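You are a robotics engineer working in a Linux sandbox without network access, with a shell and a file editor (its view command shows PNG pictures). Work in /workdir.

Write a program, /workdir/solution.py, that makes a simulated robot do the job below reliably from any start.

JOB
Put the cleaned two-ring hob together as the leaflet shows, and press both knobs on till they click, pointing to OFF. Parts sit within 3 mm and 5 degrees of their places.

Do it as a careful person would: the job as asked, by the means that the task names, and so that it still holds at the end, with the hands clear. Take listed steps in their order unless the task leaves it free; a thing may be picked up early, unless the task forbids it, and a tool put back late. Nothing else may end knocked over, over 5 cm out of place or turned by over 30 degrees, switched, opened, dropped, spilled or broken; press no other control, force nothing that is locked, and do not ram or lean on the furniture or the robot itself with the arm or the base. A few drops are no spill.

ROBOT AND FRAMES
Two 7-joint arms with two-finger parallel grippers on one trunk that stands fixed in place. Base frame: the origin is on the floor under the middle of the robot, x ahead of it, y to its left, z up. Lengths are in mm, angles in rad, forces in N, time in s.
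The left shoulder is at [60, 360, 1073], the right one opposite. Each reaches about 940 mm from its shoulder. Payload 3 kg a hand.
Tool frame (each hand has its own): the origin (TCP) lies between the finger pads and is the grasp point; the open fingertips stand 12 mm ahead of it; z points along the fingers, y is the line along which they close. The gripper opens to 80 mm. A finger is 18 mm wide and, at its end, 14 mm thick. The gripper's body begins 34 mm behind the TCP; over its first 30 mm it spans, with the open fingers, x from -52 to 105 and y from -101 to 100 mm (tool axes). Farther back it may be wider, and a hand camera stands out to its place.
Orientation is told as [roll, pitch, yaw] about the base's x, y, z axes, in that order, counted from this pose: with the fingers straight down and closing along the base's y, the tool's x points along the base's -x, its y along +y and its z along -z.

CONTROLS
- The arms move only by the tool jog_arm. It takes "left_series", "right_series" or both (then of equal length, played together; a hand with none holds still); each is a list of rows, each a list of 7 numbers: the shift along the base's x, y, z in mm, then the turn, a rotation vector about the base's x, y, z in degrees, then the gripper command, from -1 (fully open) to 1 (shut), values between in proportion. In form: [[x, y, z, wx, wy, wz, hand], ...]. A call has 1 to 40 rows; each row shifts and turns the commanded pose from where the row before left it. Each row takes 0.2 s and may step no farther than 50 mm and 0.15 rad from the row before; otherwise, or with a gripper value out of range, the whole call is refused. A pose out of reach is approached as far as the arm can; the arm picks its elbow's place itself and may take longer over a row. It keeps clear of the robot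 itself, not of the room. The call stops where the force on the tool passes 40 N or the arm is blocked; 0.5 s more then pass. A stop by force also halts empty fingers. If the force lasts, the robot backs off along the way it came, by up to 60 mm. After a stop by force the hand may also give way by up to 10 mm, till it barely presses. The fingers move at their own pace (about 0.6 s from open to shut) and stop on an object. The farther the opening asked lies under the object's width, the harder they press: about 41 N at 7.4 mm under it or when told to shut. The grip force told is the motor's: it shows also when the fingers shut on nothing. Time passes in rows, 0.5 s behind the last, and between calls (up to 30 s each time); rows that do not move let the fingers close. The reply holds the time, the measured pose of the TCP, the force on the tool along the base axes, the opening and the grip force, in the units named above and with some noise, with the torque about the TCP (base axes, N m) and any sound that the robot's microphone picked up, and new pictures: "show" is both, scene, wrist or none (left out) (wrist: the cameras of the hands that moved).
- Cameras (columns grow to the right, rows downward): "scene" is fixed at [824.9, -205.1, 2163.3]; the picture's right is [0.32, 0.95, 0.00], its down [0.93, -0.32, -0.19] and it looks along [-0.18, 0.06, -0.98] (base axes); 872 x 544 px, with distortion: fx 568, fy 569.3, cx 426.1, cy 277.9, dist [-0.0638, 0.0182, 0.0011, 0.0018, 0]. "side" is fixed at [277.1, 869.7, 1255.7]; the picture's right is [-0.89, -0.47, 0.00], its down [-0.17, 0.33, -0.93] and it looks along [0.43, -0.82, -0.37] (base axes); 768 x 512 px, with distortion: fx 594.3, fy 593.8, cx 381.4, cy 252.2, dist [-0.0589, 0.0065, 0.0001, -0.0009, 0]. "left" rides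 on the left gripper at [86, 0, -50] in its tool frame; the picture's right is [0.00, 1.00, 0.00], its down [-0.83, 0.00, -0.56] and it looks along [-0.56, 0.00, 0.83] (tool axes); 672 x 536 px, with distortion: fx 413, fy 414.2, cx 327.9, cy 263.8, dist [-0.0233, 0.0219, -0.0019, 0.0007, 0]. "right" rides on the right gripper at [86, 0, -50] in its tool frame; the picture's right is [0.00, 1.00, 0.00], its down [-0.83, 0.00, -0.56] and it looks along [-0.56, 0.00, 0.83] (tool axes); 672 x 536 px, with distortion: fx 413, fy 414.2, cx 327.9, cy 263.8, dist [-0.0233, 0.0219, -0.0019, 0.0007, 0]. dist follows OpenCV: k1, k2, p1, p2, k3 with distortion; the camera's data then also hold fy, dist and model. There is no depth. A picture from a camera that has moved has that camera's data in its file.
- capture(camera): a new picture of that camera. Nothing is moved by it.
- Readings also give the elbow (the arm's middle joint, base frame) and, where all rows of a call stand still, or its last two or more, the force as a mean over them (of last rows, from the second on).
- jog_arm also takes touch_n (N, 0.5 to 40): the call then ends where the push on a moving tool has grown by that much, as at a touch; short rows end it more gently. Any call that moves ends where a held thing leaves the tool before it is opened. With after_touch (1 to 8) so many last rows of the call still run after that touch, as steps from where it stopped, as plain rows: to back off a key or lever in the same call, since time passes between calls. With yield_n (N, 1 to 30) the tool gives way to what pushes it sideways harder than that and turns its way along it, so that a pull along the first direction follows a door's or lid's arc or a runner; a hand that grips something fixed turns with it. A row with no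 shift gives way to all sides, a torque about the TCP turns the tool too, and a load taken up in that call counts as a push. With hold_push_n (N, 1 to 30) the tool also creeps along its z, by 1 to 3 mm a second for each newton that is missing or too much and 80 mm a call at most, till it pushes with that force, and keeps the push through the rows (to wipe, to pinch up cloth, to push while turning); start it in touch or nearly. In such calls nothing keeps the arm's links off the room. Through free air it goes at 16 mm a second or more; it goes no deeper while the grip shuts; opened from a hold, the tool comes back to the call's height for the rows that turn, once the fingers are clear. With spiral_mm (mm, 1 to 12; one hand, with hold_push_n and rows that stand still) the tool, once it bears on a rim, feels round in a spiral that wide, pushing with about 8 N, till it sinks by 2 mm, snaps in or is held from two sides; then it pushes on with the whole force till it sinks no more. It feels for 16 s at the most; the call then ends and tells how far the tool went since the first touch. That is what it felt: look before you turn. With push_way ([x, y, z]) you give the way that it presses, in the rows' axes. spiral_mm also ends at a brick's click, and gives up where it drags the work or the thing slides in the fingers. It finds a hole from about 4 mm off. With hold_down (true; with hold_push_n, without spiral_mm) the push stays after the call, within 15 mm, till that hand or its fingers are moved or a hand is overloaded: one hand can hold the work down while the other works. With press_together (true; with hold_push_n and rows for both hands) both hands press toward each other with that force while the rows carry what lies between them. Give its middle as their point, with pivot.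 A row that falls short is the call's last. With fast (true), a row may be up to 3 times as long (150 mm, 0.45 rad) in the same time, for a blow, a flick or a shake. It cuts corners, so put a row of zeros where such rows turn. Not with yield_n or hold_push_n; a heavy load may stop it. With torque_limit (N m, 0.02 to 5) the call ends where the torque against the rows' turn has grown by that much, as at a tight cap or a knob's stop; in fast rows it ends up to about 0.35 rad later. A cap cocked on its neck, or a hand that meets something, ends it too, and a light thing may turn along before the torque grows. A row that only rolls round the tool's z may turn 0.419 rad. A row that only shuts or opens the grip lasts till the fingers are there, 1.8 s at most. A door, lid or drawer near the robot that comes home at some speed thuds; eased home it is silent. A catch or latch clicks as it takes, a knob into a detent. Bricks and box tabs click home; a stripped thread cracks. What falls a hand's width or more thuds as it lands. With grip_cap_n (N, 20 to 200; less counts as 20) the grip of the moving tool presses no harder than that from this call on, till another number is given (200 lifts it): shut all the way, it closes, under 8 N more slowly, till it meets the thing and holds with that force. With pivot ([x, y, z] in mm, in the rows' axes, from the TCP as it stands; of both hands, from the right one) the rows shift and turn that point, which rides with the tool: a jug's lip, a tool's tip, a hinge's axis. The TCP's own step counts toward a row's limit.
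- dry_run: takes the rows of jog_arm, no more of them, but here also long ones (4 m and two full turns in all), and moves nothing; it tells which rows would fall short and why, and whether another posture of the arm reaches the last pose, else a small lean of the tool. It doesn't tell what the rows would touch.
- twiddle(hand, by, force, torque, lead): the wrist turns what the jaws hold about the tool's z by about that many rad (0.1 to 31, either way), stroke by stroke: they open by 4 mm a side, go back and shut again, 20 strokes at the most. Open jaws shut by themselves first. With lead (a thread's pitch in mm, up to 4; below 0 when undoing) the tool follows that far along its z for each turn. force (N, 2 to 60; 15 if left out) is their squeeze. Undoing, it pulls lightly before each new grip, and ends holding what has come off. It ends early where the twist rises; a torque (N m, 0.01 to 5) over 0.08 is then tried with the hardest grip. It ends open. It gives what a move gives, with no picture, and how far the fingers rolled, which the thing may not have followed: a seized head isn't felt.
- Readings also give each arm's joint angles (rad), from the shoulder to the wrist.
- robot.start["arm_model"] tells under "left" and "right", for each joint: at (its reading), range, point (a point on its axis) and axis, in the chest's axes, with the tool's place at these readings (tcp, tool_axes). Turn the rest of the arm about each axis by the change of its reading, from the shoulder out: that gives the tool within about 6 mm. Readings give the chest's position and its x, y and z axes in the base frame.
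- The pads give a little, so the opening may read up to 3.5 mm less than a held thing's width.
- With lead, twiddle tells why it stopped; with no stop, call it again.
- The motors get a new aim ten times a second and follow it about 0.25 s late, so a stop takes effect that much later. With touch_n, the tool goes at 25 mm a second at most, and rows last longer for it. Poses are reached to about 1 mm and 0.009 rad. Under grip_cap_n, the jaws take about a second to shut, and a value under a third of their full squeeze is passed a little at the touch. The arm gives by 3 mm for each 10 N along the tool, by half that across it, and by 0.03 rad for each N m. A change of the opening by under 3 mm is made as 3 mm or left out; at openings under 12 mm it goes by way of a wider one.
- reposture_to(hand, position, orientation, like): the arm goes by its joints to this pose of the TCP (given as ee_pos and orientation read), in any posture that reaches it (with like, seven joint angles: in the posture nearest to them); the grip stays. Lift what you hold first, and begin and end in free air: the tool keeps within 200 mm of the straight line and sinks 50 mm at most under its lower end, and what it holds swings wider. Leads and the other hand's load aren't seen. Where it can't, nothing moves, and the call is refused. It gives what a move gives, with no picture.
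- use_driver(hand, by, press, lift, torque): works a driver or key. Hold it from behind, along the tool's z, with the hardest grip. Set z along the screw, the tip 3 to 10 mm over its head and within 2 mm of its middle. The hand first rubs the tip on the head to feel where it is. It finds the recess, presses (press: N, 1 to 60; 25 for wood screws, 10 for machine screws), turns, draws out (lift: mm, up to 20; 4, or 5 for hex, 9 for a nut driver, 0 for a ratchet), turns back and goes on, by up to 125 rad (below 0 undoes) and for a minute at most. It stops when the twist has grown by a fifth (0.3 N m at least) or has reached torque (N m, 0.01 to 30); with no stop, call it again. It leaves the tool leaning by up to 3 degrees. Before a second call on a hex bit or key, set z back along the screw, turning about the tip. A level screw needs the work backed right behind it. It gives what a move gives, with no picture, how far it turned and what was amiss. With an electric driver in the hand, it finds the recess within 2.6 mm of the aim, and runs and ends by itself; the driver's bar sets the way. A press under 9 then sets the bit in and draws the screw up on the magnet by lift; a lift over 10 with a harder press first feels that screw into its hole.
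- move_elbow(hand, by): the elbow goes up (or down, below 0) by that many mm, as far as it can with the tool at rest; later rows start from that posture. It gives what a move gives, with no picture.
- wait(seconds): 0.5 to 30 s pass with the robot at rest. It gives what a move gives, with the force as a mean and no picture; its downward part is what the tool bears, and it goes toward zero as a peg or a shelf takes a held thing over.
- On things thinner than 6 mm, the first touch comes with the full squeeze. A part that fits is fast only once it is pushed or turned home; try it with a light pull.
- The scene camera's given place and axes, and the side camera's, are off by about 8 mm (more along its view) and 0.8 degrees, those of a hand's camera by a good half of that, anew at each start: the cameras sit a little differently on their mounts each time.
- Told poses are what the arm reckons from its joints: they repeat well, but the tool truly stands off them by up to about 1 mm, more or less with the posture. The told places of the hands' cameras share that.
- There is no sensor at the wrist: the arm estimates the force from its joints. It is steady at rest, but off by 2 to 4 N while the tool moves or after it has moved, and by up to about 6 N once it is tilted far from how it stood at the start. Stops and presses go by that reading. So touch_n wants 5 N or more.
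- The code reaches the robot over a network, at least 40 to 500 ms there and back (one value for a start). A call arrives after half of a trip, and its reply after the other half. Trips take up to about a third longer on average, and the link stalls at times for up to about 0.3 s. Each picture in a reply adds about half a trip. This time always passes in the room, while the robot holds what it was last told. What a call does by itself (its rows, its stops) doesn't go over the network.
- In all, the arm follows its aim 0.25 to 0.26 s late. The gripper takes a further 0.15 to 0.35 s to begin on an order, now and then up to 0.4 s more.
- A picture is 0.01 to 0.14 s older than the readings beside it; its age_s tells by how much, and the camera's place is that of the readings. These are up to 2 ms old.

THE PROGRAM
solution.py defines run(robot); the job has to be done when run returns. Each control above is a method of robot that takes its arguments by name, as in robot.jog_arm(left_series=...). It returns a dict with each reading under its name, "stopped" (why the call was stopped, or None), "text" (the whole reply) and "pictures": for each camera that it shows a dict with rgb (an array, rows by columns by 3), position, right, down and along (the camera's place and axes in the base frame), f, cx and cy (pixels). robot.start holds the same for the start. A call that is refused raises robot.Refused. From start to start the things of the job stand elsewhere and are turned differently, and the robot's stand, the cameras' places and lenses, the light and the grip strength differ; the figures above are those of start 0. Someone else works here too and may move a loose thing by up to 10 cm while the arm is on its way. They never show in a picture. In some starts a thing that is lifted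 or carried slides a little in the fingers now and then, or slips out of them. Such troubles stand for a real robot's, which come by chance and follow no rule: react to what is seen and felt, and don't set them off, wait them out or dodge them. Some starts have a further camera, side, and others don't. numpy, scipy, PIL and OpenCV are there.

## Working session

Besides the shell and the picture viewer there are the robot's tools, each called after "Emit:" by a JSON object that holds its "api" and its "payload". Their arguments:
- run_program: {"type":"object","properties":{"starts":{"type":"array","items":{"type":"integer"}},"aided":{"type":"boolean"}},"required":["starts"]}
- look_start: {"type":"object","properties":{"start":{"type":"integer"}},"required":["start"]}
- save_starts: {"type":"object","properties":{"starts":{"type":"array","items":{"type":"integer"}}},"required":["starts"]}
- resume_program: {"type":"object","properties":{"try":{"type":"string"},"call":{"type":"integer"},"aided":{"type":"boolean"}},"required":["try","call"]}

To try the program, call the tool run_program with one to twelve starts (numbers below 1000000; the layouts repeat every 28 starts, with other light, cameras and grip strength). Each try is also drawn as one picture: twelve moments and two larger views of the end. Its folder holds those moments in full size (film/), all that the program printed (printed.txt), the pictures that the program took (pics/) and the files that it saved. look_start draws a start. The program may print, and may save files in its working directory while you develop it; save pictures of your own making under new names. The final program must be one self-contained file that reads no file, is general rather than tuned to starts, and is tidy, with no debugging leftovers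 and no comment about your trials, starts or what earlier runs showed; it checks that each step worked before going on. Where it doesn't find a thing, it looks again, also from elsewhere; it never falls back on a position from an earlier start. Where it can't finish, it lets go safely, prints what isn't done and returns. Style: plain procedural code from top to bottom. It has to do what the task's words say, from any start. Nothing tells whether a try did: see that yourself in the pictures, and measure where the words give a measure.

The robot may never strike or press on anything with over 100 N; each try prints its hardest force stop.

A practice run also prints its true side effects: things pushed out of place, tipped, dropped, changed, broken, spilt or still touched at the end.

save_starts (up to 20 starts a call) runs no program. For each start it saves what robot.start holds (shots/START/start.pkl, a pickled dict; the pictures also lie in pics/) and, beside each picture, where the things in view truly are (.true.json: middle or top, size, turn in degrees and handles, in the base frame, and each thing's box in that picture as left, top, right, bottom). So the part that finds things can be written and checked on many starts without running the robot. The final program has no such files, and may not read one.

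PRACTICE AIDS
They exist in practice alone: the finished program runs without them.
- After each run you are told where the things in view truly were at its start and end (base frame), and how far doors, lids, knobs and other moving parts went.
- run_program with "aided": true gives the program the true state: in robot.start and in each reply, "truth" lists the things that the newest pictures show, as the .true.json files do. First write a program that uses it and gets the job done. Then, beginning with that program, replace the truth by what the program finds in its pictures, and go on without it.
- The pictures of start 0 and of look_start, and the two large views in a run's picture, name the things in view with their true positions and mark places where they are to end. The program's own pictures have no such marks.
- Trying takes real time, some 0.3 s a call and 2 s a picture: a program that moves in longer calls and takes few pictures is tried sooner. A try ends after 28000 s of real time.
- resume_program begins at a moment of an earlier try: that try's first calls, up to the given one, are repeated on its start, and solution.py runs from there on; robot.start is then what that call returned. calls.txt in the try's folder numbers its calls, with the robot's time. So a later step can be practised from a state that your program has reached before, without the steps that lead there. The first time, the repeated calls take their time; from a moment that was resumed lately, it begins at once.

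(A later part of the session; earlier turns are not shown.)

View /tmp/m1.png

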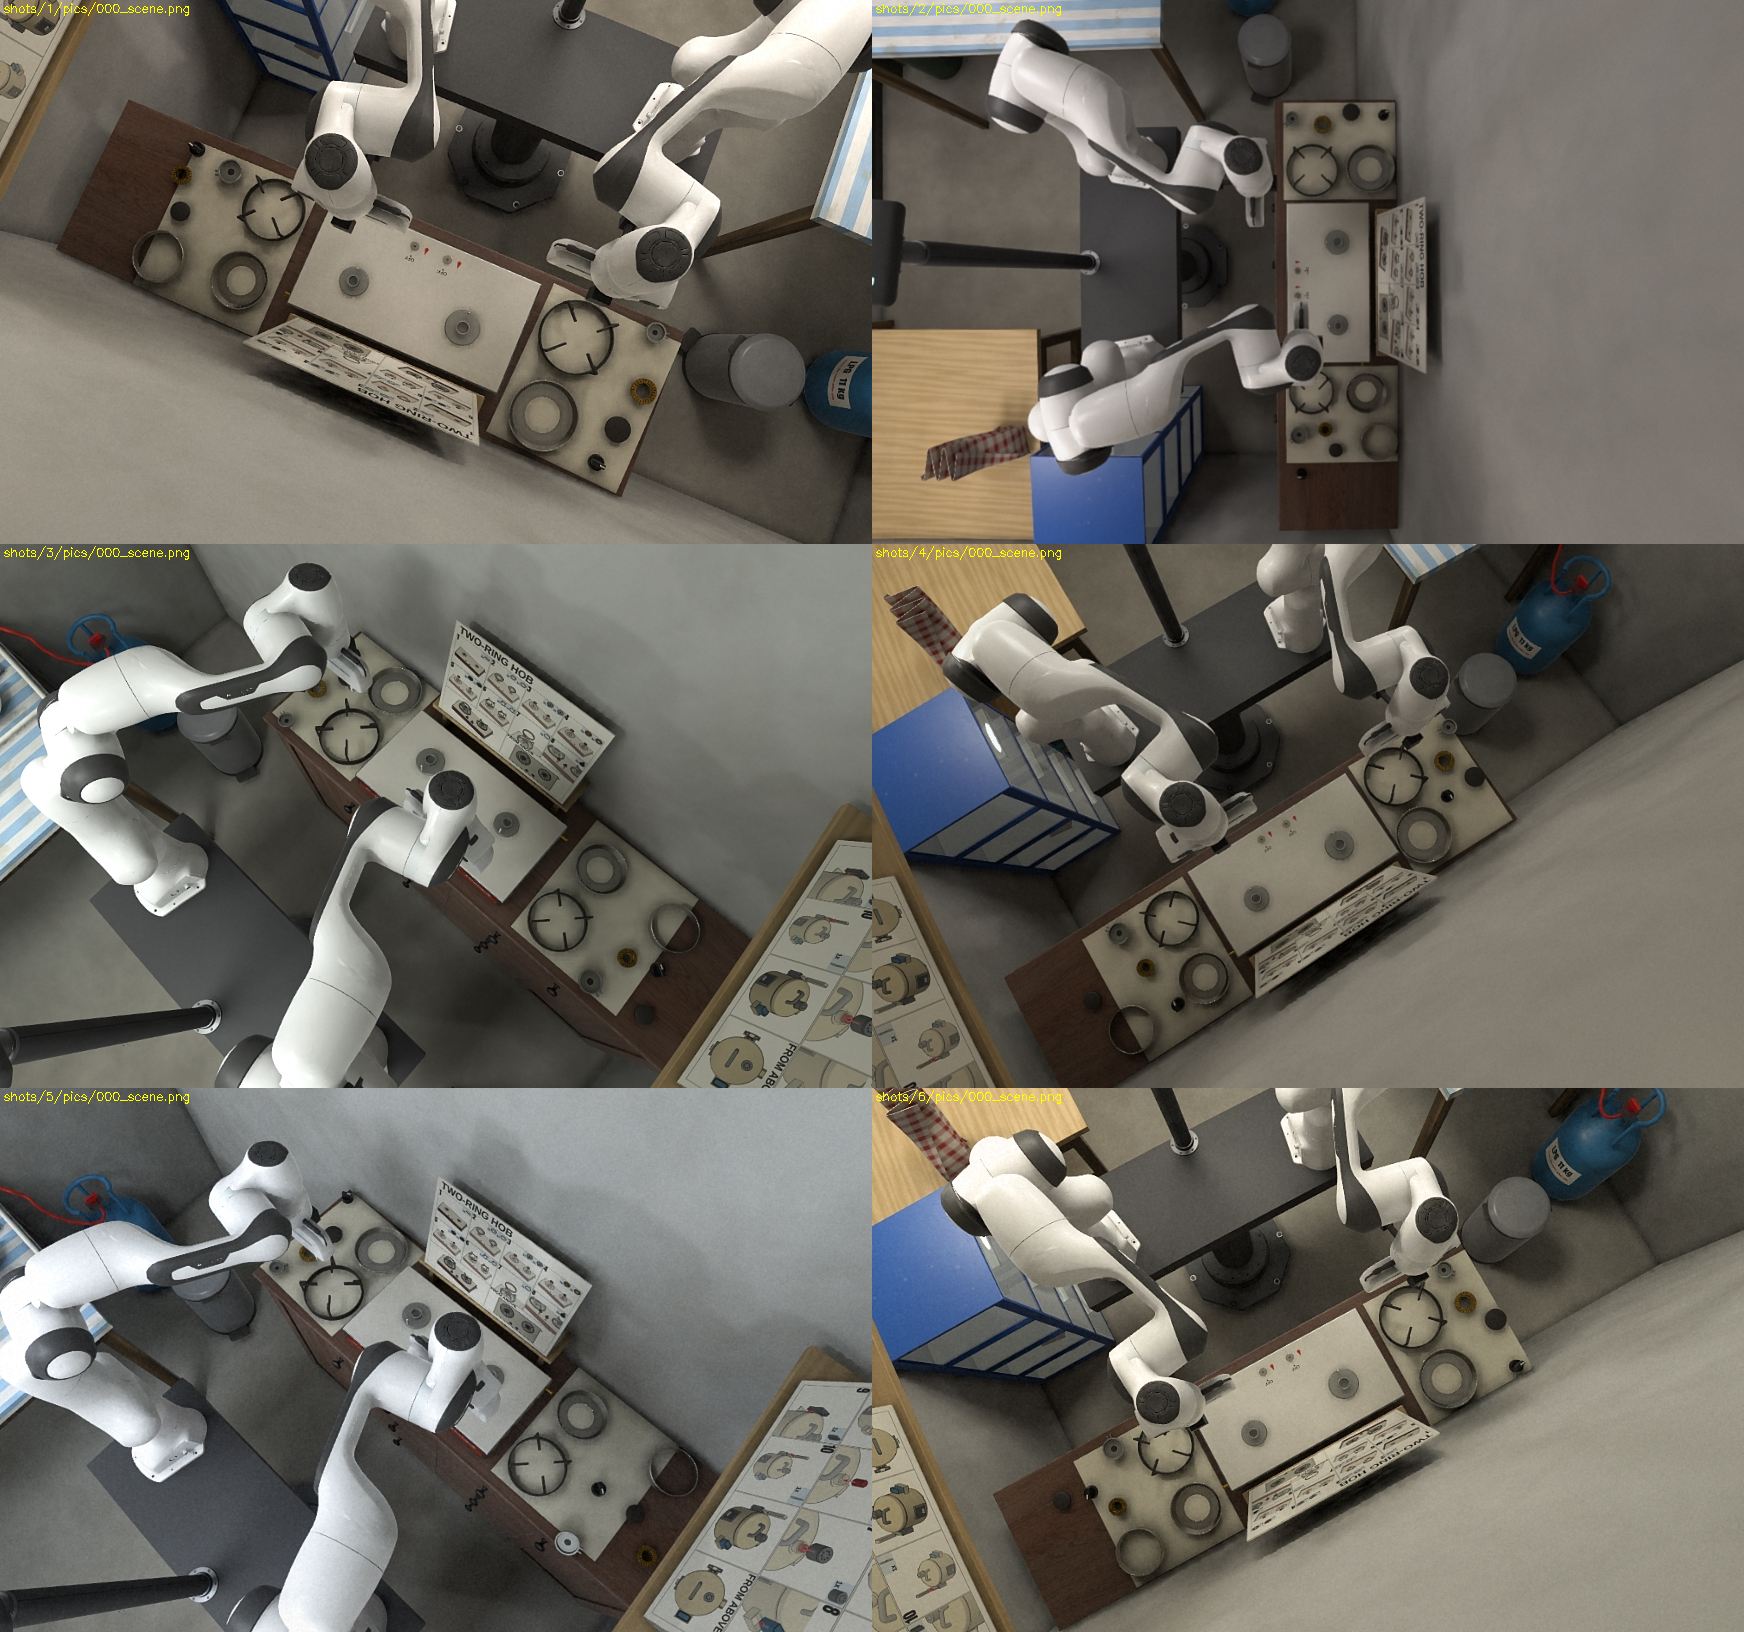

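```bash
cd /workdir; cat > dev/truth.py <<'E'
import json,glob
def truth(s):
    T={}
    for f in sorted(glob.glob(f'/workdir/shots/{s}/pics/*.true.json')):
        for t in json.load(open(f))['things']:
            T[(t['name'],tuple(t['centre']))]=t
    return list(T.values())
if __name__=='__main__':
    names=sorted(set(t['name'] for t in truth(0)))
    for n in names:
        if n in('leaflet','two-ring hob'):continue
        print(n)
        o=[]
        for s in range(28):
            for t in truth(s):
                if t['name']==n: o.append('%d:(%d,%d,%d y%d t%d)'%(s,*t['centre'],t['yaw'],t['tilt']))
        print('  ',' '.join(o))
        print('  ',set(tuple(t['size']) for s in range(28) for t in truth(s) if t['name']==n))
E
python3 dev/truth.py; python3 - <<'E'
import pickle
for s in range(28):
    d=pickle.load(open(f'/workdir/shots/{s}/start.pkl','rb'))
    p=d['pictures']
    print(s,d['left_ee_pos'],d['left_orientation'],d['right_ee_pos'],d['right_orientation'],d['chest position'],p['scene']['position'],p['scene']['f'],p['scene']['rgb'].shape,p['left']['f'],p['left']['rgb'].shape,p['right']['f'])
E
```

```text
drying mat
   0:(743,323,821 y-93 t0) 1:(742,374,821 y-93 t0) 3:(750,320,821 y-90 t0) 4:(741,373,821 y-92 t0) 5:(744,373,821 y-92 t0) 6:(754,381,821 y-90 t0) 7:(745,367,821 y-91 t0) 8:(752,368,821 y-91 t0) 10:(750,270,821 y-90 t0) 11:(750,370,821 y-90 t0) 12:(750,370,821 y-90 t0) 13:(750,370,821 y-90 t0) 14:(750,370,821 y-90 t0) 15:(747,-547,821 y-91 t0) 17:(739,367,821 y-89 t0) 19:(750,270,821 y-90 t0) 20:(750,370,821 y-90 t0) 21:(750,320,821 y-90 t0) 22:(750,370,821 y-90 t0) 23:(750,370,821 y-90 t0) 24:(750,370,821 y-90 t0) 25:(750,370,821 y-90 t0) 26:(750,370,821 y-90 t0) 27:(742,371,821 y-88 t0)
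   {(335.0, 385.0, 3.0)}
large burner cap
   0:(784,406,830 y-93 t0) 1:(803,478,830 y-98 t0) 2:(789,500,830 y-172 t0) 3:(793,397,830 y8 t0) 4:(773,510,830 y-46 t0) 5:(783,456,830 y-92 t0) 6:(777,519,830 y-25 t0) 7:(796,472,830 y-34 t0) 8:(843,501,830 y76 t0) 9:(786,405,830 y-90 t0) 10:(775,408,830 y13 t0) 11:(786,455,830 y-90 t0) 12:(846,500,830 y89 t0) 13:(786,455,830 y-90 t0) 14:(797,443,830 y171 t0) 15:(782,522,830 y117 t0) 16:(782,497,830 y8 t0) 17:(781,503,830 y-79 t0) 18:(838,519,830 y87 t0) 19:(783,387,830 y176 t0) 20:(771,491,830 y168 t0) 21:(783,387,830 y178 t0) 22:(914,485,830 y101 t0) 23:(786,455,830 y-90 t0) 24:(828,515,830 y87 t0) 25:(826,515,830 y-29 t0) 26:(784,487,830 y-127 t0) 27:(893,510,830 y-162 t0)
   {(60.0, 60.0, 14.0)}
large burner head
   0:(573,-645,836 y-103 t0) 1:(603,-614,836 y25 t0) 2:(597,-598,836 y-50 t0) 3:(573,-679,836 y-13 t0) 4:(597,-598,836 y-50 t0) 5:(549,-626,837 y14 t34) 6:(578,-578,836 y-95 t0) 7:(584,-629,836 y21 t0) 8:(574,-613,836 y95 t0) 9:(565,-628,836 y-168 t0) 10:(599,-705,836 y-51 t0) 11:(597,-598,836 y-50 t0) 12:(654,-660,836 y-110 t0) 13:(613,-787,833 y7 t0) 14:(757,-764,833 y172 t0) 15:(594,-608,836 y-51 t0) 16:(674,-805,833 y157 t0) 17:(706,-754,833 y88 t0) 18:(589,-790,833 y100 t0) 19:(597,-698,836 y-50 t0) 20:(594,-589,836 y10 t0) 21:(590,-748,836 y-105 t0) 22:(867,-751,833 y-16 t0) 23:(604,-758,833 y-153 t0) 24:(597,-598,836 y-50 t0) 25:(705,-770,833 y-82 t0) 26:(549,-758,833 y-39 t0) 27:(698,-765,833 y66 t0)
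   {(60.0, 70.0, 26.0)}
large drip pan
   0:(841,253,832 y-93 t0) 1:(840,304,832 y-93 t0) 2:(851,305,832 y-90 t0) 3:(851,255,832 y-90 t0) 4:(831,280,832 y-179 t0) 5:(842,303,832 y-92 t0) 6:(854,315,832 y-90 t0) 7:(845,300,832 y-91 t0) 8:(852,302,832 y-91 t0) 9:(851,255,832 y-90 t0) 10:(851,205,832 y-90 t0) 11:(851,305,832 y-90 t0) 12:(851,305,832 y-90 t0) 13:(851,305,832 y-90 t0) 14:(851,305,832 y-90 t0) 15:(848,312,832 y-91 t0) 16:(851,305,832 y-90 t0) 17:(841,304,832 y-89 t0) 18:(851,305,832 y-90 t0) 19:(851,205,832 y-90 t0) 20:(851,305,832 y-90 t0) 21:(851,255,832 y-90 t0) 22:(851,305,832 y-90 t0) 23:(854,312,832 y-11 t0) 24:(851,305,832 y-90 t0) 25:(851,305,832 y-90 t0) 26:(851,305,832 y-90 t0) 27:(845,309,832 y-88 t0)
   {(162.0, 162.0, 18.0)}
large flame ring
   0:(689,411,832 y-93 t0) 1:(698,501,832 y-32 t0) 2:(691,455,832 y-90 t0) 3:(701,437,832 y-30 t0) 4:(685,460,832 y-92 t0) 5:(688,460,832 y-92 t0) 6:(695,466,832 y-90 t0) 7:(692,440,832 y-162 t0) 8:(694,454,832 y-91 t0) 9:(909,389,832 y90 t0) 10:(685,408,832 y-85 t0) 11:(691,455,832 y-90 t0) 12:(695,508,832 y-156 t0) 13:(691,455,832 y-90 t0) 14:(691,455,832 y-90 t0) 15:(685,502,832 y-136 t0) 16:(670,487,832 y61 t0) 17:(660,490,832 y-40 t0) 18:(694,499,832 y-54 t0) 19:(691,355,832 y-90 t0) 20:(666,478,832 y112 t0) 21:(691,405,832 y-90 t0) 22:(691,455,832 y-90 t0) 23:(691,455,832 y-90 t0) 24:(692,512,832 y-17 t0) 25:(731,484,832 y-172 t0) 26:(691,455,832 y-90 t0) 27:(738,471,832 y108 t0)
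   {(59.0, 59.0, 19.0)}
large pan support
   0:(644,258,861 y-93 t0) 1:(643,308,861 y-93 t0) 2:(654,300,861 y-90 t0) 3:(654,250,861 y-90 t0) 4:(643,306,861 y-92 t0) 5:(645,307,861 y-92 t0) 6:(657,311,861 y-90 t0) 7:(647,299,861 y-91 t0) 8:(655,299,861 y-91 t0) 9:(654,250,861 y-90 t0) 10:(654,200,861 y-90 t0) 11:(654,300,861 y-90 t0) 12:(654,300,861 y-90 t0) 13:(654,300,861 y-90 t0) 14:(654,300,861 y-90 t0) 15:(634,296,861 y177 t0) 16:(654,300,861 y-90 t0) 17:(644,295,861 y-89 t0) 18:(654,300,861 y-90 t0) 19:(654,200,861 y-90 t0) 20:(654,300,861 y-90 t0) 21:(614,234,861 y91 t0) 22:(654,300,861 y-90 t0) 23:(654,300,861 y-90 t0) 24:(654,300,861 y-90 t0) 25:(654,300,861 y-90 t0) 26:(654,300,861 y-90 t0) 27:(648,298,861 y-88 t0)
   {(174.0, 174.0, 76.0)}
small burner cap
   0:(692,-675,830 y140 t0) 1:(737,-689,830 y-40 t0) 2:(726,-655,830 y-90 t0) 3:(603,-826,827 y-38 t0) 4:(718,-753,827 y101 t0) 5:(715,-710,829 y17 t10) 6:(637,-775,827 y-126 t0) 7:(569,-737,829 y77 t12) 8:(598,-698,830 y2 t0) 9:(636,-742,830 y-55 t0) 10:(743,-849,827 y-61 t0) 11:(660,-750,827 y63 t0) 12:(660,-778,827 y58 t0) 13:(723,-695,830 y-49 t0) 14:(563,-614,830 y-126 t0) 15:(703,-747,827 y1 t0) 16:(580,-736,827 y-5 t0) 17:(595,-746,827 y-38 t0) 18:(694,-772,827 y5 t0) 19:(695,-683,830 y-92 t0) 20:(681,-691,830 y-159 t0) 21:(736,-807,827 y-137 t0) 22:(728,-584,830 y49 t0) 23:(691,-590,830 y-109 t0) 24:(780,-753,827 y-10 t0) 25:(604,-578,830 y18 t0) 26:(647,-758,827 y173 t0) 27:(609,-600,830 y-88 t0)
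   {(48.0, 48.0, 14.0)}
small burner head
   0:(602,453,836 y177 t0) 1:(560,480,836 y-172 t0) 2:(585,471,836 y-49 t0) 3:(566,426,836 y161 t0) 4:(607,525,836 y-7 t0) 5:(590,488,836 y57 t0) 6:(591,461,836 y136 t0) 7:(601,514,836 y75 t0) 8:(600,447,836 y-51 t0) 9:(613,415,836 y-72 t0) 10:(601,389,836 y92 t0) 11:(593,481,836 y7 t0) 12:(597,447,836 y-50 t0) 13:(562,493,836 y-180 t0) 14:(597,447,836 y-50 t0) 15:(572,520,836 y-75 t0) 16:(580,489,836 y-38 t0) 17:(555,473,836 y133 t0) 18:(569,477,836 y-172 t0) 19:(610,371,836 y7 t0) 20:(579,444,836 y108 t0) 21:(611,447,836 y-115 t0) 22:(578,476,836 y-77 t0) 23:(617,477,836 y-10 t0) 24:(583,479,836 y-133 t0) 25:(578,471,836 y-38 t0) 26:(597,447,836 y-50 t0) 27:(628,507,836 y-54 t0)
   {(48.0, 58.0, 26.0)}
small drip pan
   0:(831,-505,832 y-90 t0) 1:(831,-479,832 y-90 t0) 2:(831,-455,832 y-90 t0) 3:(825,-525,832 y-89 t0) 4:(831,-455,832 y-90 t0) 5:(831,-455,832 y-90 t0) 6:(831,-455,832 y-90 t0) 7:(846,-507,832 y-93 t0) 8:(814,-446,832 y90 t0) 9:(831,-505,832 y-90 t0) 10:(834,-564,832 y-91 t0) 11:(831,-455,832 y-90 t0) 12:(831,-455,832 y-90 t0) 13:(831,-455,832 y-90 t0) 14:(831,-455,832 y-90 t0) 15:(829,-468,832 y-91 t0) 16:(827,-481,832 y25 t0) 17:(853,-467,832 y174 t0) 18:(831,-455,832 y-90 t0) 19:(831,-555,832 y-90 t0) 20:(825,-465,832 y2 t0) 21:(831,-505,832 y-90 t0) 22:(831,-455,832 y-90 t0) 23:(831,-455,832 y-90 t0) 24:(807,-456,832 y2 t0) 25:(831,-455,832 y-90 t0) 26:(856,-477,832 y84 t0) 27:(860,-444,832 y88 t0)
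   {(138.0, 138.0, 18.0)}
small flame ring
   0:(684,-842,829 y-112 t0) 1:(653,-723,832 y83 t0) 2:(691,-580,832 y-90 t0) 3:(684,-712,832 y79 t0) 4:(721,-580,832 y91 t0) 5:(650,-787,829 y-165 t0) 6:(725,-642,832 y-156 t0) 7:(730,-778,829 y135 t0) 8:(894,-599,832 y170 t0) 9:(688,-619,832 y95 t0) 10:(742,-683,832 y2 t0) 11:(751,-594,832 y118 t0) 12:(729,-573,832 y-60 t0) 13:(705,-615,832 y81 t0) 14:(649,-691,832 y179 t0) 15:(849,-580,832 y99 t0) 16:(640,-596,832 y59 t0) 17:(684,-614,832 y-1 t0) 18:(703,-685,832 y144 t0) 19:(581,-791,832 y-20 t0) 20:(762,-741,829 y6 t0) 21:(746,-627,832 y-145 t0) 22:(555,-588,832 y-2 t10) 23:(559,-621,832 y-9 t0) 24:(639,-770,829 y1 t0) 25:(684,-619,832 y179 t0) 26:(792,-771,829 y133 t0) 27:(743,-612,832 y13 t0)
   {(47.0, 47.0, 19.0)}
small pan support
   0:(644,-500,856 y-90 t0) 1:(644,-475,856 y-90 t0) 2:(644,-450,856 y-90 t0) 3:(638,-523,856 y-89 t0) 4:(644,-450,856 y-90 t0) 5:(644,-450,856 y-90 t0) 6:(644,-450,856 y-90 t0) 7:(639,-478,856 y-88 t0) 8:(644,-450,856 y-90 t0) 9:(644,-500,856 y-90 t0) 10:(647,-557,856 y-91 t0) 11:(644,-450,856 y-90 t0) 12:(644,-450,856 y-90 t0) 13:(644,-450,856 y-90 t0) 14:(644,-450,856 y-90 t0) 15:(642,-460,856 y-91 t0) 16:(644,-450,856 y-90 t0) 17:(644,-450,856 y-90 t0) 18:(644,-450,856 y-90 t0) 19:(660,-558,856 y96 t0) 20:(644,-450,856 y-90 t0) 21:(644,-500,856 y-90 t0) 22:(644,-450,856 y-90 t0) 23:(644,-450,856 y-90 t0) 24:(644,-450,856 y-90 t0) 25:(644,-450,856 y-90 t0) 26:(636,-461,856 y-91 t0) 27:(644,-450,856 y-90 t0)
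   {(150.0, 150.0, 66.0)}
two-ring hob knob
   0:(868,391,837 y-38 t0) 0:(594,-792,834 y91 t0) 1:(893,461,837 y-6 t0) 1:(579,-720,837 y164 t0) 2:(901,492,837 y-72 t0) 2:(608,-741,834 y84 t0) 3:(866,442,837 y-12 t0) 3:(715,-791,836 y-33 t5) 4:(776,408,837 y-94 t0) 4:(853,-556,837 y84 t0) 5:(913,523,837 y-158 t0) 5:(705,-605,837 y139 t0) 6:(918,504,837 y9 t0) 6:(656,-694,837 y-116 t0) 7:(892,453,837 y-146 t0) 7:(698,-613,837 y38 t0) 8:(929,521,837 y17 t0) 8:(711,-746,834 y47 t0) 9:(921,478,837 y160 t0) 9:(654,-827,834 y2 t0) 10:(923,428,837 y170 t0) 10:(613,-858,834 y-159 t0) 11:(702,519,837 y97 t0) 11:(582,-748,834 y121 t0) 12:(917,428,837 y-74 t0) 12:(737,-771,834 y-96 t0) 13:(618,479,837 y-179 t0) 13:(572,-706,837 y-160 t8) 14:(841,529,837 y58 t0) 14:(563,-702,837 y121 t0) 15:(831,434,837 y1 t0) 15:(745,-577,837 y123 t0) 16:(869,503,837 y11 t0) 16:(568,-576,837 y8 t0) 17:(864,481,837 y168 t0) 17:(558,-648,837 y122 t0) 18:(823,446,837 y-123 t0) 18:(670,-613,837 y78 t0) 19:(861,375,837 y78 t0) 19:(652,-798,837 y136 t0) 20:(873,526,837 y-135 t0) 20:(604,-689,837 y36 t0) 21:(900,429,837 y-43 t0) 21:(747,-709,837 y56 t0) 22:(794,524,837 y-158 t0) 22:(704,-793,834 y143 t0) 23:(742,520,837 y161 t0) 23:(699,-766,834 y-22 t0) 24:(860,424,837 y-151 t0) 24:(639,-702,837 y148 t0) 25:(921,503,837 y48 t0) 25:(827,-739,834 y-155 t0) 26:(885,436,837 y-99 t0) 26:(674,-583,837 y4 t0) 27:(876,431,837 y-27 t0) 27:(677,-632,837 y107 t0)
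   {(37.0, 37.0, 29.0)}
wok ring
   0:(877,-696,835 y154 t0) 1:(857,-686,835 y94 t0) 2:(873,-624,835 y53 t0) 3:(825,-760,835 y94 t0) 4:(842,-691,835 y-106 t0) 5:(866,-721,834 y26 t2) 6:(859,-643,835 y156 t0) 7:(870,-710,835 y-96 t0) 8:(851,-725,834 y85 t2) 9:(881,-690,835 y91 t0) 10:(863,-725,835 y-1 t0) 11:(873,-665,835 y91 t0) 12:(869,-620,835 y-83 t0) 13:(849,-704,835 y11 t3) 14:(848,-629,835 y-89 t0) 15:(855,-693,835 y-6 t0) 16:(861,-687,835 y124 t0) 17:(833,-713,835 y175 t2) 18:(831,-615,835 y88 t0) 19:(863,-757,835 y19 t0) 20:(861,-615,835 y0 t0) 21:(860,-761,835 y-81 t2) 22:(861,-615,835 y0 t0) 23:(869,-646,835 y21 t0) 24:(861,-615,835 y0 t0) 25:(861,-615,835 y0 t0) 26:(850,-630,835 y-1 t0) 27:(861,-615,835 y0 t0)
   {(126.0, 126.0, 24.0)}
0 [612.9, 152.2, 1166.5] [-0.003, 0.0, 0.002] [465.1, -276.3, 1145.0] [0.0, 0.0, 0.002] [-0.1, -0.1, 1072.9] [ 824.9 -205.1 2163.3] 568.0 (544, 872, 3) 413.0 (536, 672, 3) 413.0
1 [565.6, 217.9, 1188.2] [0.0, 0.0, 0.0] [616.1, -216.1, 1178.5] [-0.002, 0.0, 0.002] [0.2, -0.2, 1073.1] [ 764.1  -16.  2138.8] 561.6 (544, 872, 3) 413.0 (536, 672, 3) 413.0
2 [501.4, 164.5, 1173.6] [0.0, 0.002, 0.0] [607.7, -219.4, 1140.7] [0.0, 0.0, 0.0] [0.0, 0.1, 1073.0] [ 596.9  -51.2 2165.9] 396.2 (544, 872, 3) 413.0 (536, 672, 3) 413.0
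3 [650.6, 204.8, 1193.8] [0.0, 0.0, 0.0] [533.8, -218.1, 1155.6] [0.0, 0.0, 0.0] [-0.2, -0.1, 1073.1] [ 310.1 -376.4 2128.6] 498.0 (544, 872, 3) 413.0 (536, 672, 3) 413.0
4 [599.3, 265.1, 1140.2] [0.0, 0.0, 0.0] [580.0, -195.3, 1185.1] [-0.002, -0.002, 0.0] [0.1, -0.1, 1072.9] [ 792.1 -123.3 2162.7] 461.3 (544, 872, 3) 413.0 (536, 672, 3) 413.0
5 [601.2, 274.4, 1170.5] [0.0, 0.0, 0.0] [556.9, -212.0, 1193.5] [0.0, -0.002, 0.0] [0.1, -0.1, 1073.2] [ 302.4 -383.7 2146.3] 507.1 (544, 872, 3) 413.0 (536, 672, 3) 413.0
6 [577.6, 250.1, 1159.9] [0.003, 0.002, -0.002] [617.5, -276.1, 1130.5] [0.0, 0.0, -0.002] [-0.2, -0.1, 1073.0] [ 732.2  -94.5 2191.7] 498.1 (544, 872, 3) 413.0 (536, 672, 3) 413.0
7 [643.6, 222.3, 1116.3] [0.0, 0.0, 0.0] [508.2, -167.7, 1124.8] [0.0, 0.0, 0.0] [-0.2, -0.1, 1073.1] [ 651.3  271.8 2102.6] 427.1 (544, 872, 3) 413.0 (536, 672, 3) 413.0
8 [533.0, 245.3, 1153.5] [0.0, 0.0, 0.0] [524.7, -207.8, 1158.0] [0.0, 0.0, 0.0] [0.1, 0.1, 1073.0] [ 361.3 -199.4 2176.6] 610.8 (544, 872, 3) 413.0 (536, 672, 3) 413.0
9 [518.3, 201.8, 1192.9] [0.0, 0.0, 0.0] [618.8, -307.3, 1162.4] [0.0, -0.004, 0.0] [-0.0, -0.1, 1073.2] [ 555.9 -295.2 2203.8] 486.8 (544, 872, 3) 413.0 (536, 672, 3) 413.0
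10 [615.5, 195.8, 1136.3] [0.0, 0.0, 0.0] [591.0, -364.3, 1155.8] [0.0, 0.0, 0.0] [-0.0, -0.2, 1073.0] [ 353.3 -425.4 2153.8] 461.1 (544, 872, 3) 413.0 (536, 672, 3) 413.0
11 [560.7, 203.6, 1121.7] [0.0, 0.0, 0.0] [541.2, -208.9, 1172.3] [0.002, -0.001, -0.002] [-0.1, 0.1, 1073.1] [ 740.5  319.  2053.2] 447.1 (544, 872, 3) 413.0 (536, 672, 3) 413.0
12 [633.9, 231.1, 1197.2] [-0.002, 0.002, 0.002] [641.8, -244.0, 1166.7] [0.0, -0.001, 0.0] [-0.3, 0.1, 1073.0] [ 825.2   81.5 2152.5] 523.0 (544, 872, 3) 413.0 (536, 672, 3) 413.0
13 [554.8, 241.6, 1142.1] [0.0, 0.0, 0.0] [624.2, -302.5, 1173.9] [0.0, 0.0, 0.0] [0.0, 0.2, 1072.9] [ 297.1 -434.2 2092.1] 546.0 (544, 872, 3) 413.0 (536, 672, 3) 413.0
14 [628.3, 290.5, 1185.1] [0.002, -0.004, -0.004] [613.5, -203.3, 1115.2] [0.0, 0.0, 0.0] [-0.1, -0.1, 1073.0] [ 520.9 -324.8 2173.5] 498.8 (544, 872, 3) 413.0 (536, 672, 3) 413.0
15 [455.6, 280.6, 1178.4] [0.0, 0.0, 0.0] [632.1, -261.1, 1134.0] [0.0, 0.0, -0.002] [-0.0, 0.1, 1072.9] [ 346.1 -382.8 2109.1] 522.7 (544, 872, 3) 413.0 (536, 672, 3) 413.0
16 [517.7, 199.2, 1192.6] [0.0, 0.0, 0.0] [524.8, -218.3, 1191.7] [0.0, 0.0, 0.0] [0.0, -0.0, 1073.1] [ 732.5 -150.2 2204.1] 433.9 (544, 872, 3) 413.0 (536, 672, 3) 413.0
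17 [643.1, 275.7, 1135.1] [0.0, 0.0, 0.0] [587.2, -264.5, 1197.5] [0.0, 0.0, 0.0] [0.0, -0.0, 1073.1] [ 245.1 -323.1 2096.7] 547.3 (544, 872, 3) 413.0 (536, 672, 3) 413.0
18 [485.3, 211.8, 1184.8] [0.002, 0.0, 0.0] [525.1, -228.1, 1133.5] [0.0, 0.0, 0.0] [-0.0, -0.0, 1072.9] [ 530.7 -197.  2208.1] 445.8 (544, 872, 3) 413.0 (536, 672, 3) 413.0
19 [556.2, 188.4, 1197.0] [0.0, 0.0, 0.0] [492.1, -313.6, 1146.8] [0.0, 0.0, 0.0] [-0.1, 0.2, 1073.2] [ 259.7 -376.2 2052.7] 557.2 (544, 872, 3) 413.0 (536, 672, 3) 413.0
20 [573.9, 209.5, 1174.9] [0.0, 0.0, 0.0] [562.8, -245.1, 1117.5] [-0.002, 0.0, 0.004] [0.1, -0.0, 1073.1] [ 804.6  111.3 2160.8] 535.6 (544, 872, 3) 413.0 (536, 672, 3) 413.0
21 [503.6, 136.4, 1140.8] [0.0, 0.0, 0.0] [612.7, -310.6, 1176.4] [0.0, 0.0, 0.0] [0.2, -0.0, 1072.9] [ 782.9  173.5 2109.9] 434.9 (544, 872, 3) 413.0 (536, 672, 3) 413.0
22 [503.5, 201.2, 1102.3] [0.0, -0.002, 0.003] [589.2, -231.0, 1095.7] [0.0, 0.0, 0.0] [-0.1, 0.1, 1072.8] [ 303.4  -84.6 2160. ] 613.0 (544, 872, 3) 413.0 (536, 672, 3) 413.0
23 [500.2, 264.0, 1146.9] [0.0, 0.0, 0.0] [469.4, -214.8, 1140.9] [0.002, 0.0, -0.001] [-0.0, -0.1, 1073.0] [ 520.7   47.3 2142.7] 528.6 (544, 872, 3) 413.0 (536, 672, 3) 413.0
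24 [530.0, 183.8, 1097.1] [0.0, 0.0, 0.0] [621.0, -275.7, 1199.1] [0.0, 0.0, -0.002] [0.0, -0.0, 1073.0] [ 741.2  332.8 2092.4] 423.9 (544, 872, 3) 413.0 (536, 672, 3) 413.0
25 [620.2, 311.8, 1145.7] [0.0, 0.0, 0.0] [646.1, -228.2, 1134.7] [0.0, 0.0, 0.0] [0.0, -0.0, 1073.1] [ 303.  -461.1 2104.7] 514.2 (544, 872, 3) 413.0 (536, 672, 3) 413.0
26 [509.8, 244.1, 1173.1] [0.0, 0.0, 0.0] [614.6, -214.3, 1196.3] [0.0, 0.0, 0.0] [-0.0, -0.2, 1073.0] [ 747.4 -101.4 2170.9] 594.8 (544, 872, 3) 413.0 (536, 672, 3) 413.0
27 [524.5, 244.6, 1120.1] [0.0, 0.0, 0.0] [624.8, -293.4, 1161.3] [0.0, 0.0, 0.002] [-0.0, 0.0, 1073.0] [ 811.3 -368.3 2181.5] 400.2 (544, 872, 3) 413.0 (536, 672, 3) 413.0
```

```bash
cd /workdir; cat > dev/base.py <<'E'
import numpy as np, cv2, pickle, time
from scipy.spatial.transform import Rotation as Rot
R0=np.diag([-1.,1,-1])
S={}
def init(robot):
    S['r']=robot; S['last']=robot.start; S['grip']={'left':-1.,'right':-1.}; S['n']=0
    for h in ('left','right'):
        S['grip'][h]=1-2*min(80,robot.start[h+'_finger_gap'])/80 if robot.start[h+'_grasp_force']<5 else 1.
def pose(h):
    d=S['last']; return np.array(d[h+'_ee_pos'],float), Rot.from_euler('xyz',d[h+'_orientation']).as_matrix()@R0
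def ori(roll=0,pitch=0,yaw=0): return Rot.from_euler('xyz',[roll,pitch,yaw],degrees=True).as_matrix()@R0
def jog(h,rows,**k):
    d=S['r'].jog_arm(**{h+'_series':[[float(v) for v in r] for r in rows]},**k); S['last']=d; S['grip'][h]=rows[-1][6]
    if d['stopped']: print('STOP',d['stopped'])
    return d
def move(h,p=None,R=None,g=None,step=45,still=1,**k):
    p0,Ra=pose(h)
    p=p0 if p is None else np.array(p,float); R=Ra if R is None else R
    g=S['grip'][h] if g is None else g
    w=Rot.from_matrix(R@Ra.T).as_rotvec()
    n=int(max(1,np.ceil(np.linalg.norm(p-p0)/step),np.ceil(np.linalg.norm(w)/0.14)))
    rows=[[*(p-p0)/n,*np.degrees(w)/n,g]]*n+[[0]*6+[g]]*still
    while rows:
        d=jog(h,rows[:40],**k); rows=rows[40:]
        if d['stopped']: break
    return d
def gap(mm): return 1-2*mm/80
def snap(h,name):
    d=S['r'].capture(camera=h); p=d['pictures'][h]
    p=dict(p); p['tcp']=pose(h) if h in('left','right') else None; p['truth']=d.get('truth'); p['gap']=S['last'].get(h+'_finger_gap')
    pickle.dump(p,open(name+'.pkl','wb')); cv2.imwrite(name+'.png',p['rgb'][:,:,::-1])
    return p
CAM=np.array([86.,0,-50]); ALONG=np.array([-0.562,0,0.827])
def look(h,target,dist,R,**k):
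    c=np.array(target,float)-R@ALONG*dist
    return move(h,c-R@CAM,R,**k)
def rd(h):
    d=S['last']; print(h,'t',d['time'],d[h+'_ee_pos'],d[h+'_orientation'],'F',d[h+'_wrist_force'],'T',d[h+'_ft_torque'],'gap',d[h+'_finger_gap'],d[h+'_grasp_force'],'q',d[h+'_joint angles'])
E
cat > dev/mk.sh <<'E'
#!/bin/bash
cat /workdir/dev/base.py "$@" > /workdir/solution.py
E
chmod +x dev/mk.sh
cat > dev/e1.py <<'E'
def run(robot):
    init(robot)
    h='right'
    move('left',[480,380,1200])
    n=np.array([-0.953,0,0.30]); up=np.array([0.30,0,0.953]); c=np.array([898,-130,1090.])
    R=ori(0,-38,0)
    d=look(h,c+up*40,330,R); rd(h); print(d['text']); print(d.keys())
    snap(h,'leaf_all')
    for i,u in enumerate([-70,10,100]):
        for j,y in enumerate([110,-10,-120]):
            look(h,c+up*(u+20)+[0,y,0],175,R); rd(h)
            snap(h,f'leaf_{i}{j}')
E
dev/mk.sh dev/e1.py
```

```text
(no output)
```

Emit:
{"api": "run_program", "payload": {"starts": [0], "aided": true}}

```text
start 0: the program ran to its end; ended at 25 s after 21 calls; force stops 0; side effects: none; picture: runs/003_start0/film.png
truly, at the start (base frame, mm): large drip pan middle [841.0, 253.0, 832.0], turned -93.0 degrees; large burner head middle [573.0, -645.0, 836.0], turned -103.0 degrees; large flame ring middle [689.0, 411.0, 832.0], turned -93.0 degrees; large burner cap middle [784.0, 406.0, 830.0], turned -93.0 degrees; large pan support middle [644.0, 258.0, 861.0], turned -93.0 degrees; small drip pan middle [831.0, -505.0, 832.0], turned -90.0 degrees; small burner head middle [602.0, 453.0, 836.0], turned 177.0 degrees; small flame ring middle [684.0, -842.0, 829.0], turned -112.0 degrees; small burner cap middle [692.0, -675.0, 830.0], turned 140.0 degrees; small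 pan support middle [644.0, -500.0, 856.0], turned -90.0 degrees; wok ring middle [877.0, -696.0, 835.0], turned 154.0 degrees; two-ring hob knob middle [868.0, 391.0, 837.0], turned -38.0 degrees; two-ring hob knob middle [594.0, -792.0, 834.0], turned 91.0 degrees; two-ring hob middle [701.0, -140.0, 875.0], turned -90.0 degrees; drying mat middle [743.0, 323.0, 821.0], turned -93.0 degrees; leaflet middle [898.0, -130.0, 1090.0], turned -90.0 degrees
truly, at the end (base frame, mm): large drip pan middle [841.0, 253.0, 832.0], turned -93.0 degrees; large burner head middle [573.0, -645.0, 836.0], turned -103.0 degrees; large flame ring middle [689.0, 411.0, 832.0], turned -93.0 degrees; large burner cap middle [784.0, 406.0, 830.0], turned -93.0 degrees; large pan support middle [644.0, 258.0, 861.0], turned -93.0 degrees; small drip pan middle [831.0, -505.0, 832.0], turned -90.0 degrees; small burner head middle [602.0, 453.0, 836.0], turned 177.0 degrees; small flame ring middle [684.0, -842.0, 829.0], turned -112.0 degrees; small burner cap middle [692.0, -675.0, 830.0], turned 140.0 degrees; small pan support middle [644.0, -500.0, 856.0], turned -90.0 degrees; wok ring middle [877.0, -696.0, 835.0], turned 154.0 degrees; two-ring hob knob middle [868.0, 391.0, 837.0], turned -38.0 degrees; two-ring hob knob middle [594.0, -792.0, 834.0], turned 91.0 degrees; leaflet middle [898.0, -130.0, 1090.0], turned -90.0 degrees
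072, -0.443, -0.098, 2.19, -0.038, 1.393, -0.009]
left_elbow: [-1.0, 372.2, 1393.7]
right_ee_pos: [694.6, -130.0, 1241.8]
right_orientation: [-0.002, -0.66, -0.006]
right_wrist_force: [2.4, -1.4, -0.7]
right_ft_torque: [0.01, -0.06, -0.03]
right_finger_gap: 80.0
right_grasp_force: 0.1
right_joint angles: [0.103, 0.035, 0.284, 1.812, -0.382, 0.71, 0.607]
right_elbow: [148.0, -328.2, 1386.1]
right joints allow a turn about the tool's z of: [1.396, -4.189]
chest position: [0.0, -0.1, 1072.9]
chest axes: [[1.0, 0.0001, -0.0001], [-0.0001, 1.0, 0.0], [0.0001, 0.0, 1.0]]
dict_keys(['stopped', 'text', 'time', 'left_ee_pos', 'left_orientation', 'left_wrist_force', 'left_ft_torque', 'left_finger_gap', 'left_grasp_force', 'left_joint angles', 'left_elbow', 'right_ee_pos', 'right_orientation', 'right_wrist_force', 'right_ft_torque', 'right_finger_gap', 'right_grasp_force', 'right_joint angles', 'right_elbow', "right joints allow a turn about the tool's z of", 'chest position', 'chest axes', 'truth', 'pictures'])
right t 7.0 [815.1, -19.8, 1109.6] [0.0, -0.665, 0.004] F [2.2, -0.5, 1.3] T [-0.2, 0.03, -0.03] gap 80.0 0.1 q [0.29, 0.637, 0.234, 1.274, -0.637, 0.712, 0.81]
right t 9.0 [815.5, -140.6, 1109.7] [0.002, -0.665, 0.002] F [2.2, -0.5, 0.5] T [-0.16, 0.27, -0.08] gap 80.0 0.0 q [0.089, 0.471, 0.244, 1.553, -0.552, 0.539, 0.661]
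right t 11.0 [814.4, -250.3, 1109.6] [0.002, -0.667, -0.002] F [2.6, -0.7, 0.5] T [0.01, 0.23, 0.13] gap 80.0 0.3 q [-0.098, 0.387, 0.271, 1.7, -0.426, 0.431, 0.45]
right t 13.8 [838.8, -19.6, 1185.7] [-0.002, -0.663, -0.004] F [2.2, -1.8, 0.1] T [0.16, 0.17, 0.1] gap 80.0 0.1 q [0.335, 0.744, 0.225, 0.911, -0.539, 0.942, 0.656]
right t 15.8 [838.8, -139.9, 1185.6] [0.0, -0.658, 0.004] F [1.8, -1.6, 0.9] T [-0.07, 0.19, 0.26] gap 80.0 0.2 q [0.077, 0.522, 0.304, 1.292, -0.483, 0.756, 0.545]
right t 17.9 [838.8, -249.9, 1185.4] [0.0, -0.667, 0.005] F [2.0, -1.4, 0.8] T [0.03, 0.13, 0.17] gap 80.0 0.0 q [-0.11, 0.421, 0.319, 1.464, -0.361, 0.635, 0.354]
right t 20.4 [858.9, -74.8, 1250.1] [0.002, -0.661, -0.005] F [3.2, -1.3, 0.9] T [-0.08, 0.18, 0.18] gap 80.0 0.1 q [0.325, 0.927, 0.243, 0.424, -0.476, 1.197, 0.452]
right t 22.4 [866.0, -140.4, 1272.2] [0.0, -0.664, 0.002] F [2.1, -0.4, 0.3] T [-0.03, 0.27, 0.02] gap 80.0 0.1 q [0.209, 0.731, 0.201, 0.719, -0.368, 1.077, 0.384]
right t 24.5 [866.2, -249.4, 1270.8] [0.0, -0.664, 0.004] F [3.2, 0.0, 0.6] T [-0.22, 0.26, 0.12] gap 80.0 0.0 q [0.009, 0.548, 0.225, 1.037, -0.269, 0.92, 0.251]
```

```bash
cd /workdir; ls -R runs/003_start0 | head -70; cat runs/003_start0/calls.txt; head -30 runs/003_start0/printed.txt; python3 - <<'E'
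import cv2,numpy as np
d='/workdir/runs/003_start0/'
import glob
f=glob.glob(d+'**/leaf_all.png',recursive=True)[0]
im=cv2.imread(f)[::-1,::-1]; cv2.imwrite('/tmp/a.png',cv2.resize(im,None,fx=2.2,fy=2.2,interpolation=cv2.INTER_CUBIC))
E
```

```text
runs/003_start0:
calls.txt
film
film.png
leaf_00.pkl
leaf_00.png
leaf_01.pkl
leaf_01.png
leaf_02.pkl
leaf_02.png
leaf_10.pkl
leaf_10.png
leaf_11.pkl
leaf_11.png
leaf_12.pkl
leaf_12.png
leaf_20.pkl
leaf_20.png
leaf_21.pkl
leaf_21.png
leaf_22.pkl
leaf_22.png
leaf_all.pkl
leaf_all.png
pics
printed.txt
solution.py

runs/003_start0/film:
00_0s.png
01_0s.png
02_7s.png
03_7s.png
04_7s.png
05_14s.png
06_14s.png
07_20s.png
08_20s.png
09_20s.png
10_25s.png
11_25s.png

runs/003_start0/pics:
000_left.json
000_left.png
000_right.json
000_right.png
000_scene.json
000_scene.png
000_side.json
000_side.png
003_right.json
003_right.png
006_right.json
006_right.png
008_right.json
008_right.png
010_right.json
010_right.png
013_right.json
013_right.png
015_right.json
015_right.png
017_right.json
017_right.png
020_right.json
020_right.png
022_right.json
022_right.png
024_right.json
1 2.1 s jog_arm
2 4.5 s jog_arm
3 4.7 s capture
4 7.0 s jog_arm
5 7.3 s capture
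6 9.0 s jog_arm
7 9.3 s capture
8 11.0 s jog_arm
9 11.3 s capture
10 13.8 s jog_arm
11 14.0 s capture
12 15.8 s jog_arm
13 16.0 s capture
14 17.9 s jog_arm
15 18.2 s capture
16 20.4 s jog_arm
17 20.7 s capture
18 22.4 s jog_arm
19 22.6 s capture
20 24.5 s jog_arm
21 24.8 s capture
right t 4.5 [694.6, -130.0, 1241.8] [-0.002, -0.66, -0.006] F [2.4, -1.4, -0.7] T [0.01, -0.06, -0.03] gap 80.0 0.1 q [0.103, 0.035, 0.284, 1.812, -0.382, 0.71, 0.607]
time: 4.5
left_ee_pos: [480.0, 380.0, 1199.9]
left_orientation: [-0.003, 0.0, 0.002]
left_wrist_force: [0.0, -0.3, 0.1]
left_ft_torque: [0.06, 0.04, -0.02]
left_finger_gap: 80.0
left_grasp_force: 0.1
left_joint angles: [0.072, -0.443, -0.098, 2.19, -0.038, 1.393, -0.009]
left_elbow: [-1.0, 372.2, 1393.7]
right_ee_pos: [694.6, -130.0, 1241.8]
right_orientation: [-0.002, -0.66, -0.006]
right_wrist_force: [2.4, -1.4, -0.7]
right_ft_torque: [0.01, -0.06, -0.03]
right_finger_gap: 80.0
right_grasp_force: 0.1
right_joint angles: [0.103, 0.035, 0.284, 1.812, -0.382, 0.71, 0.607]
right_elbow: [148.0, -328.2, 1386.1]
right joints allow a turn about the tool's z of: [1.396, -4.189]
chest position: [0.0, -0.1, 1072.9]
chest axes: [[1.0, 0.0001, -0.0001], [-0.0001, 1.0, 0.0], [0.0001, 0.0, 1.0]]
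dict_keys(['stopped', 'text', 'time', 'left_ee_pos', 'left_orientation', 'left_wrist_force', 'left_ft_torque', 'left_finger_gap', 'left_grasp_force', 'left_joint angles', 'left_elbow', 'right_ee_pos', 'right_orientation', 'right_wrist_force', 'right_ft_torque', 'right_finger_gap', 'right_grasp_force', 'right_joint angles', 'right_elbow', "right joints allow a turn about the tool's z of", 'chest position', 'chest axes', 'truth', 'pictures'])
right t 7.0 [815.1, -19.8, 1109.6] [0.0, -0.665, 0.004] F [2.2, -0.5, 1.3] T [-0.2, 0.03, -0.03] gap 80.0 0.1 q [0.29, 0.637, 0.234, 1.274, -0.637, 0.712, 0.81]
right t 9.0 [815.5, -140.6, 1109.7] [0.002, -0.665, 0.002] F [2.2, -0.5, 0.5] T [-0.16, 0.27, -0.08] gap 80.0 0.0 q [0.089, 0.471, 0.244, 1.553, -0.552, 0.539, 0.661]
right t 11.0 [814.4, -250.3, 1109.6] [0.002, -0.667, -0.002] F [2.6, -0.7, 0.5] T [0.01, 0.23, 0.13] gap 80.0 0.3 q [-0.098, 0.387, 0.271, 1.7, -0.426, 0.431, 0.45]
right t 13.8 [838.8, -19.6, 1185.7] [-0.002, -0.663, -0.004] F [2.2, -1.8, 0.1] T [0.16, 0.17, 0.1] gap 80.0 0.1 q [0.335, 0.744, 0.225, 0.911, -0.539, 0.942, 0.656]
right t 15.8 [838.8, -139.9, 1185.6] [0.0, -0.658, 0.004] F [1.8, -1.6, 0.9] T [-0.07, 0.19, 0.26] gap 80.0 0.2 q [0.077, 0.522, 0.304, 1.292, -0.483, 0.756, 0.545]
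right t 17.9 [838.8, -249.9, 1185.4] [0.0, -0.667, 0.005] F [2.0, -1.4, 0.8] T [0.03, 0.13, 0.17] gap 80.0 0.0 q [-0.11, 0.421, 0.319, 1.464, -0.361, 0.635, 0.354]
right t 20.4 [858.9, -74.8, 1250.1] [0.002, -0.661, -0.005] F [3.2, -1.3, 0.9] T [-0.08, 0.18, 0.18] gap 80.0 0.1 q [0.325, 0.927, 0.243, 0.424, -0.476, 1.197, 0.452]
right t 22.4 [866.0, -140.4, 1272.2] [0.0, -0.664, 0.002] F [2.1, -0.4, 0.3] T [-0.03, 0.27, 0.02] gap 80.0 0.1 q [0.209, 0.731, 0.201, 0.719, -0.368, 1.077, 0.384]
```

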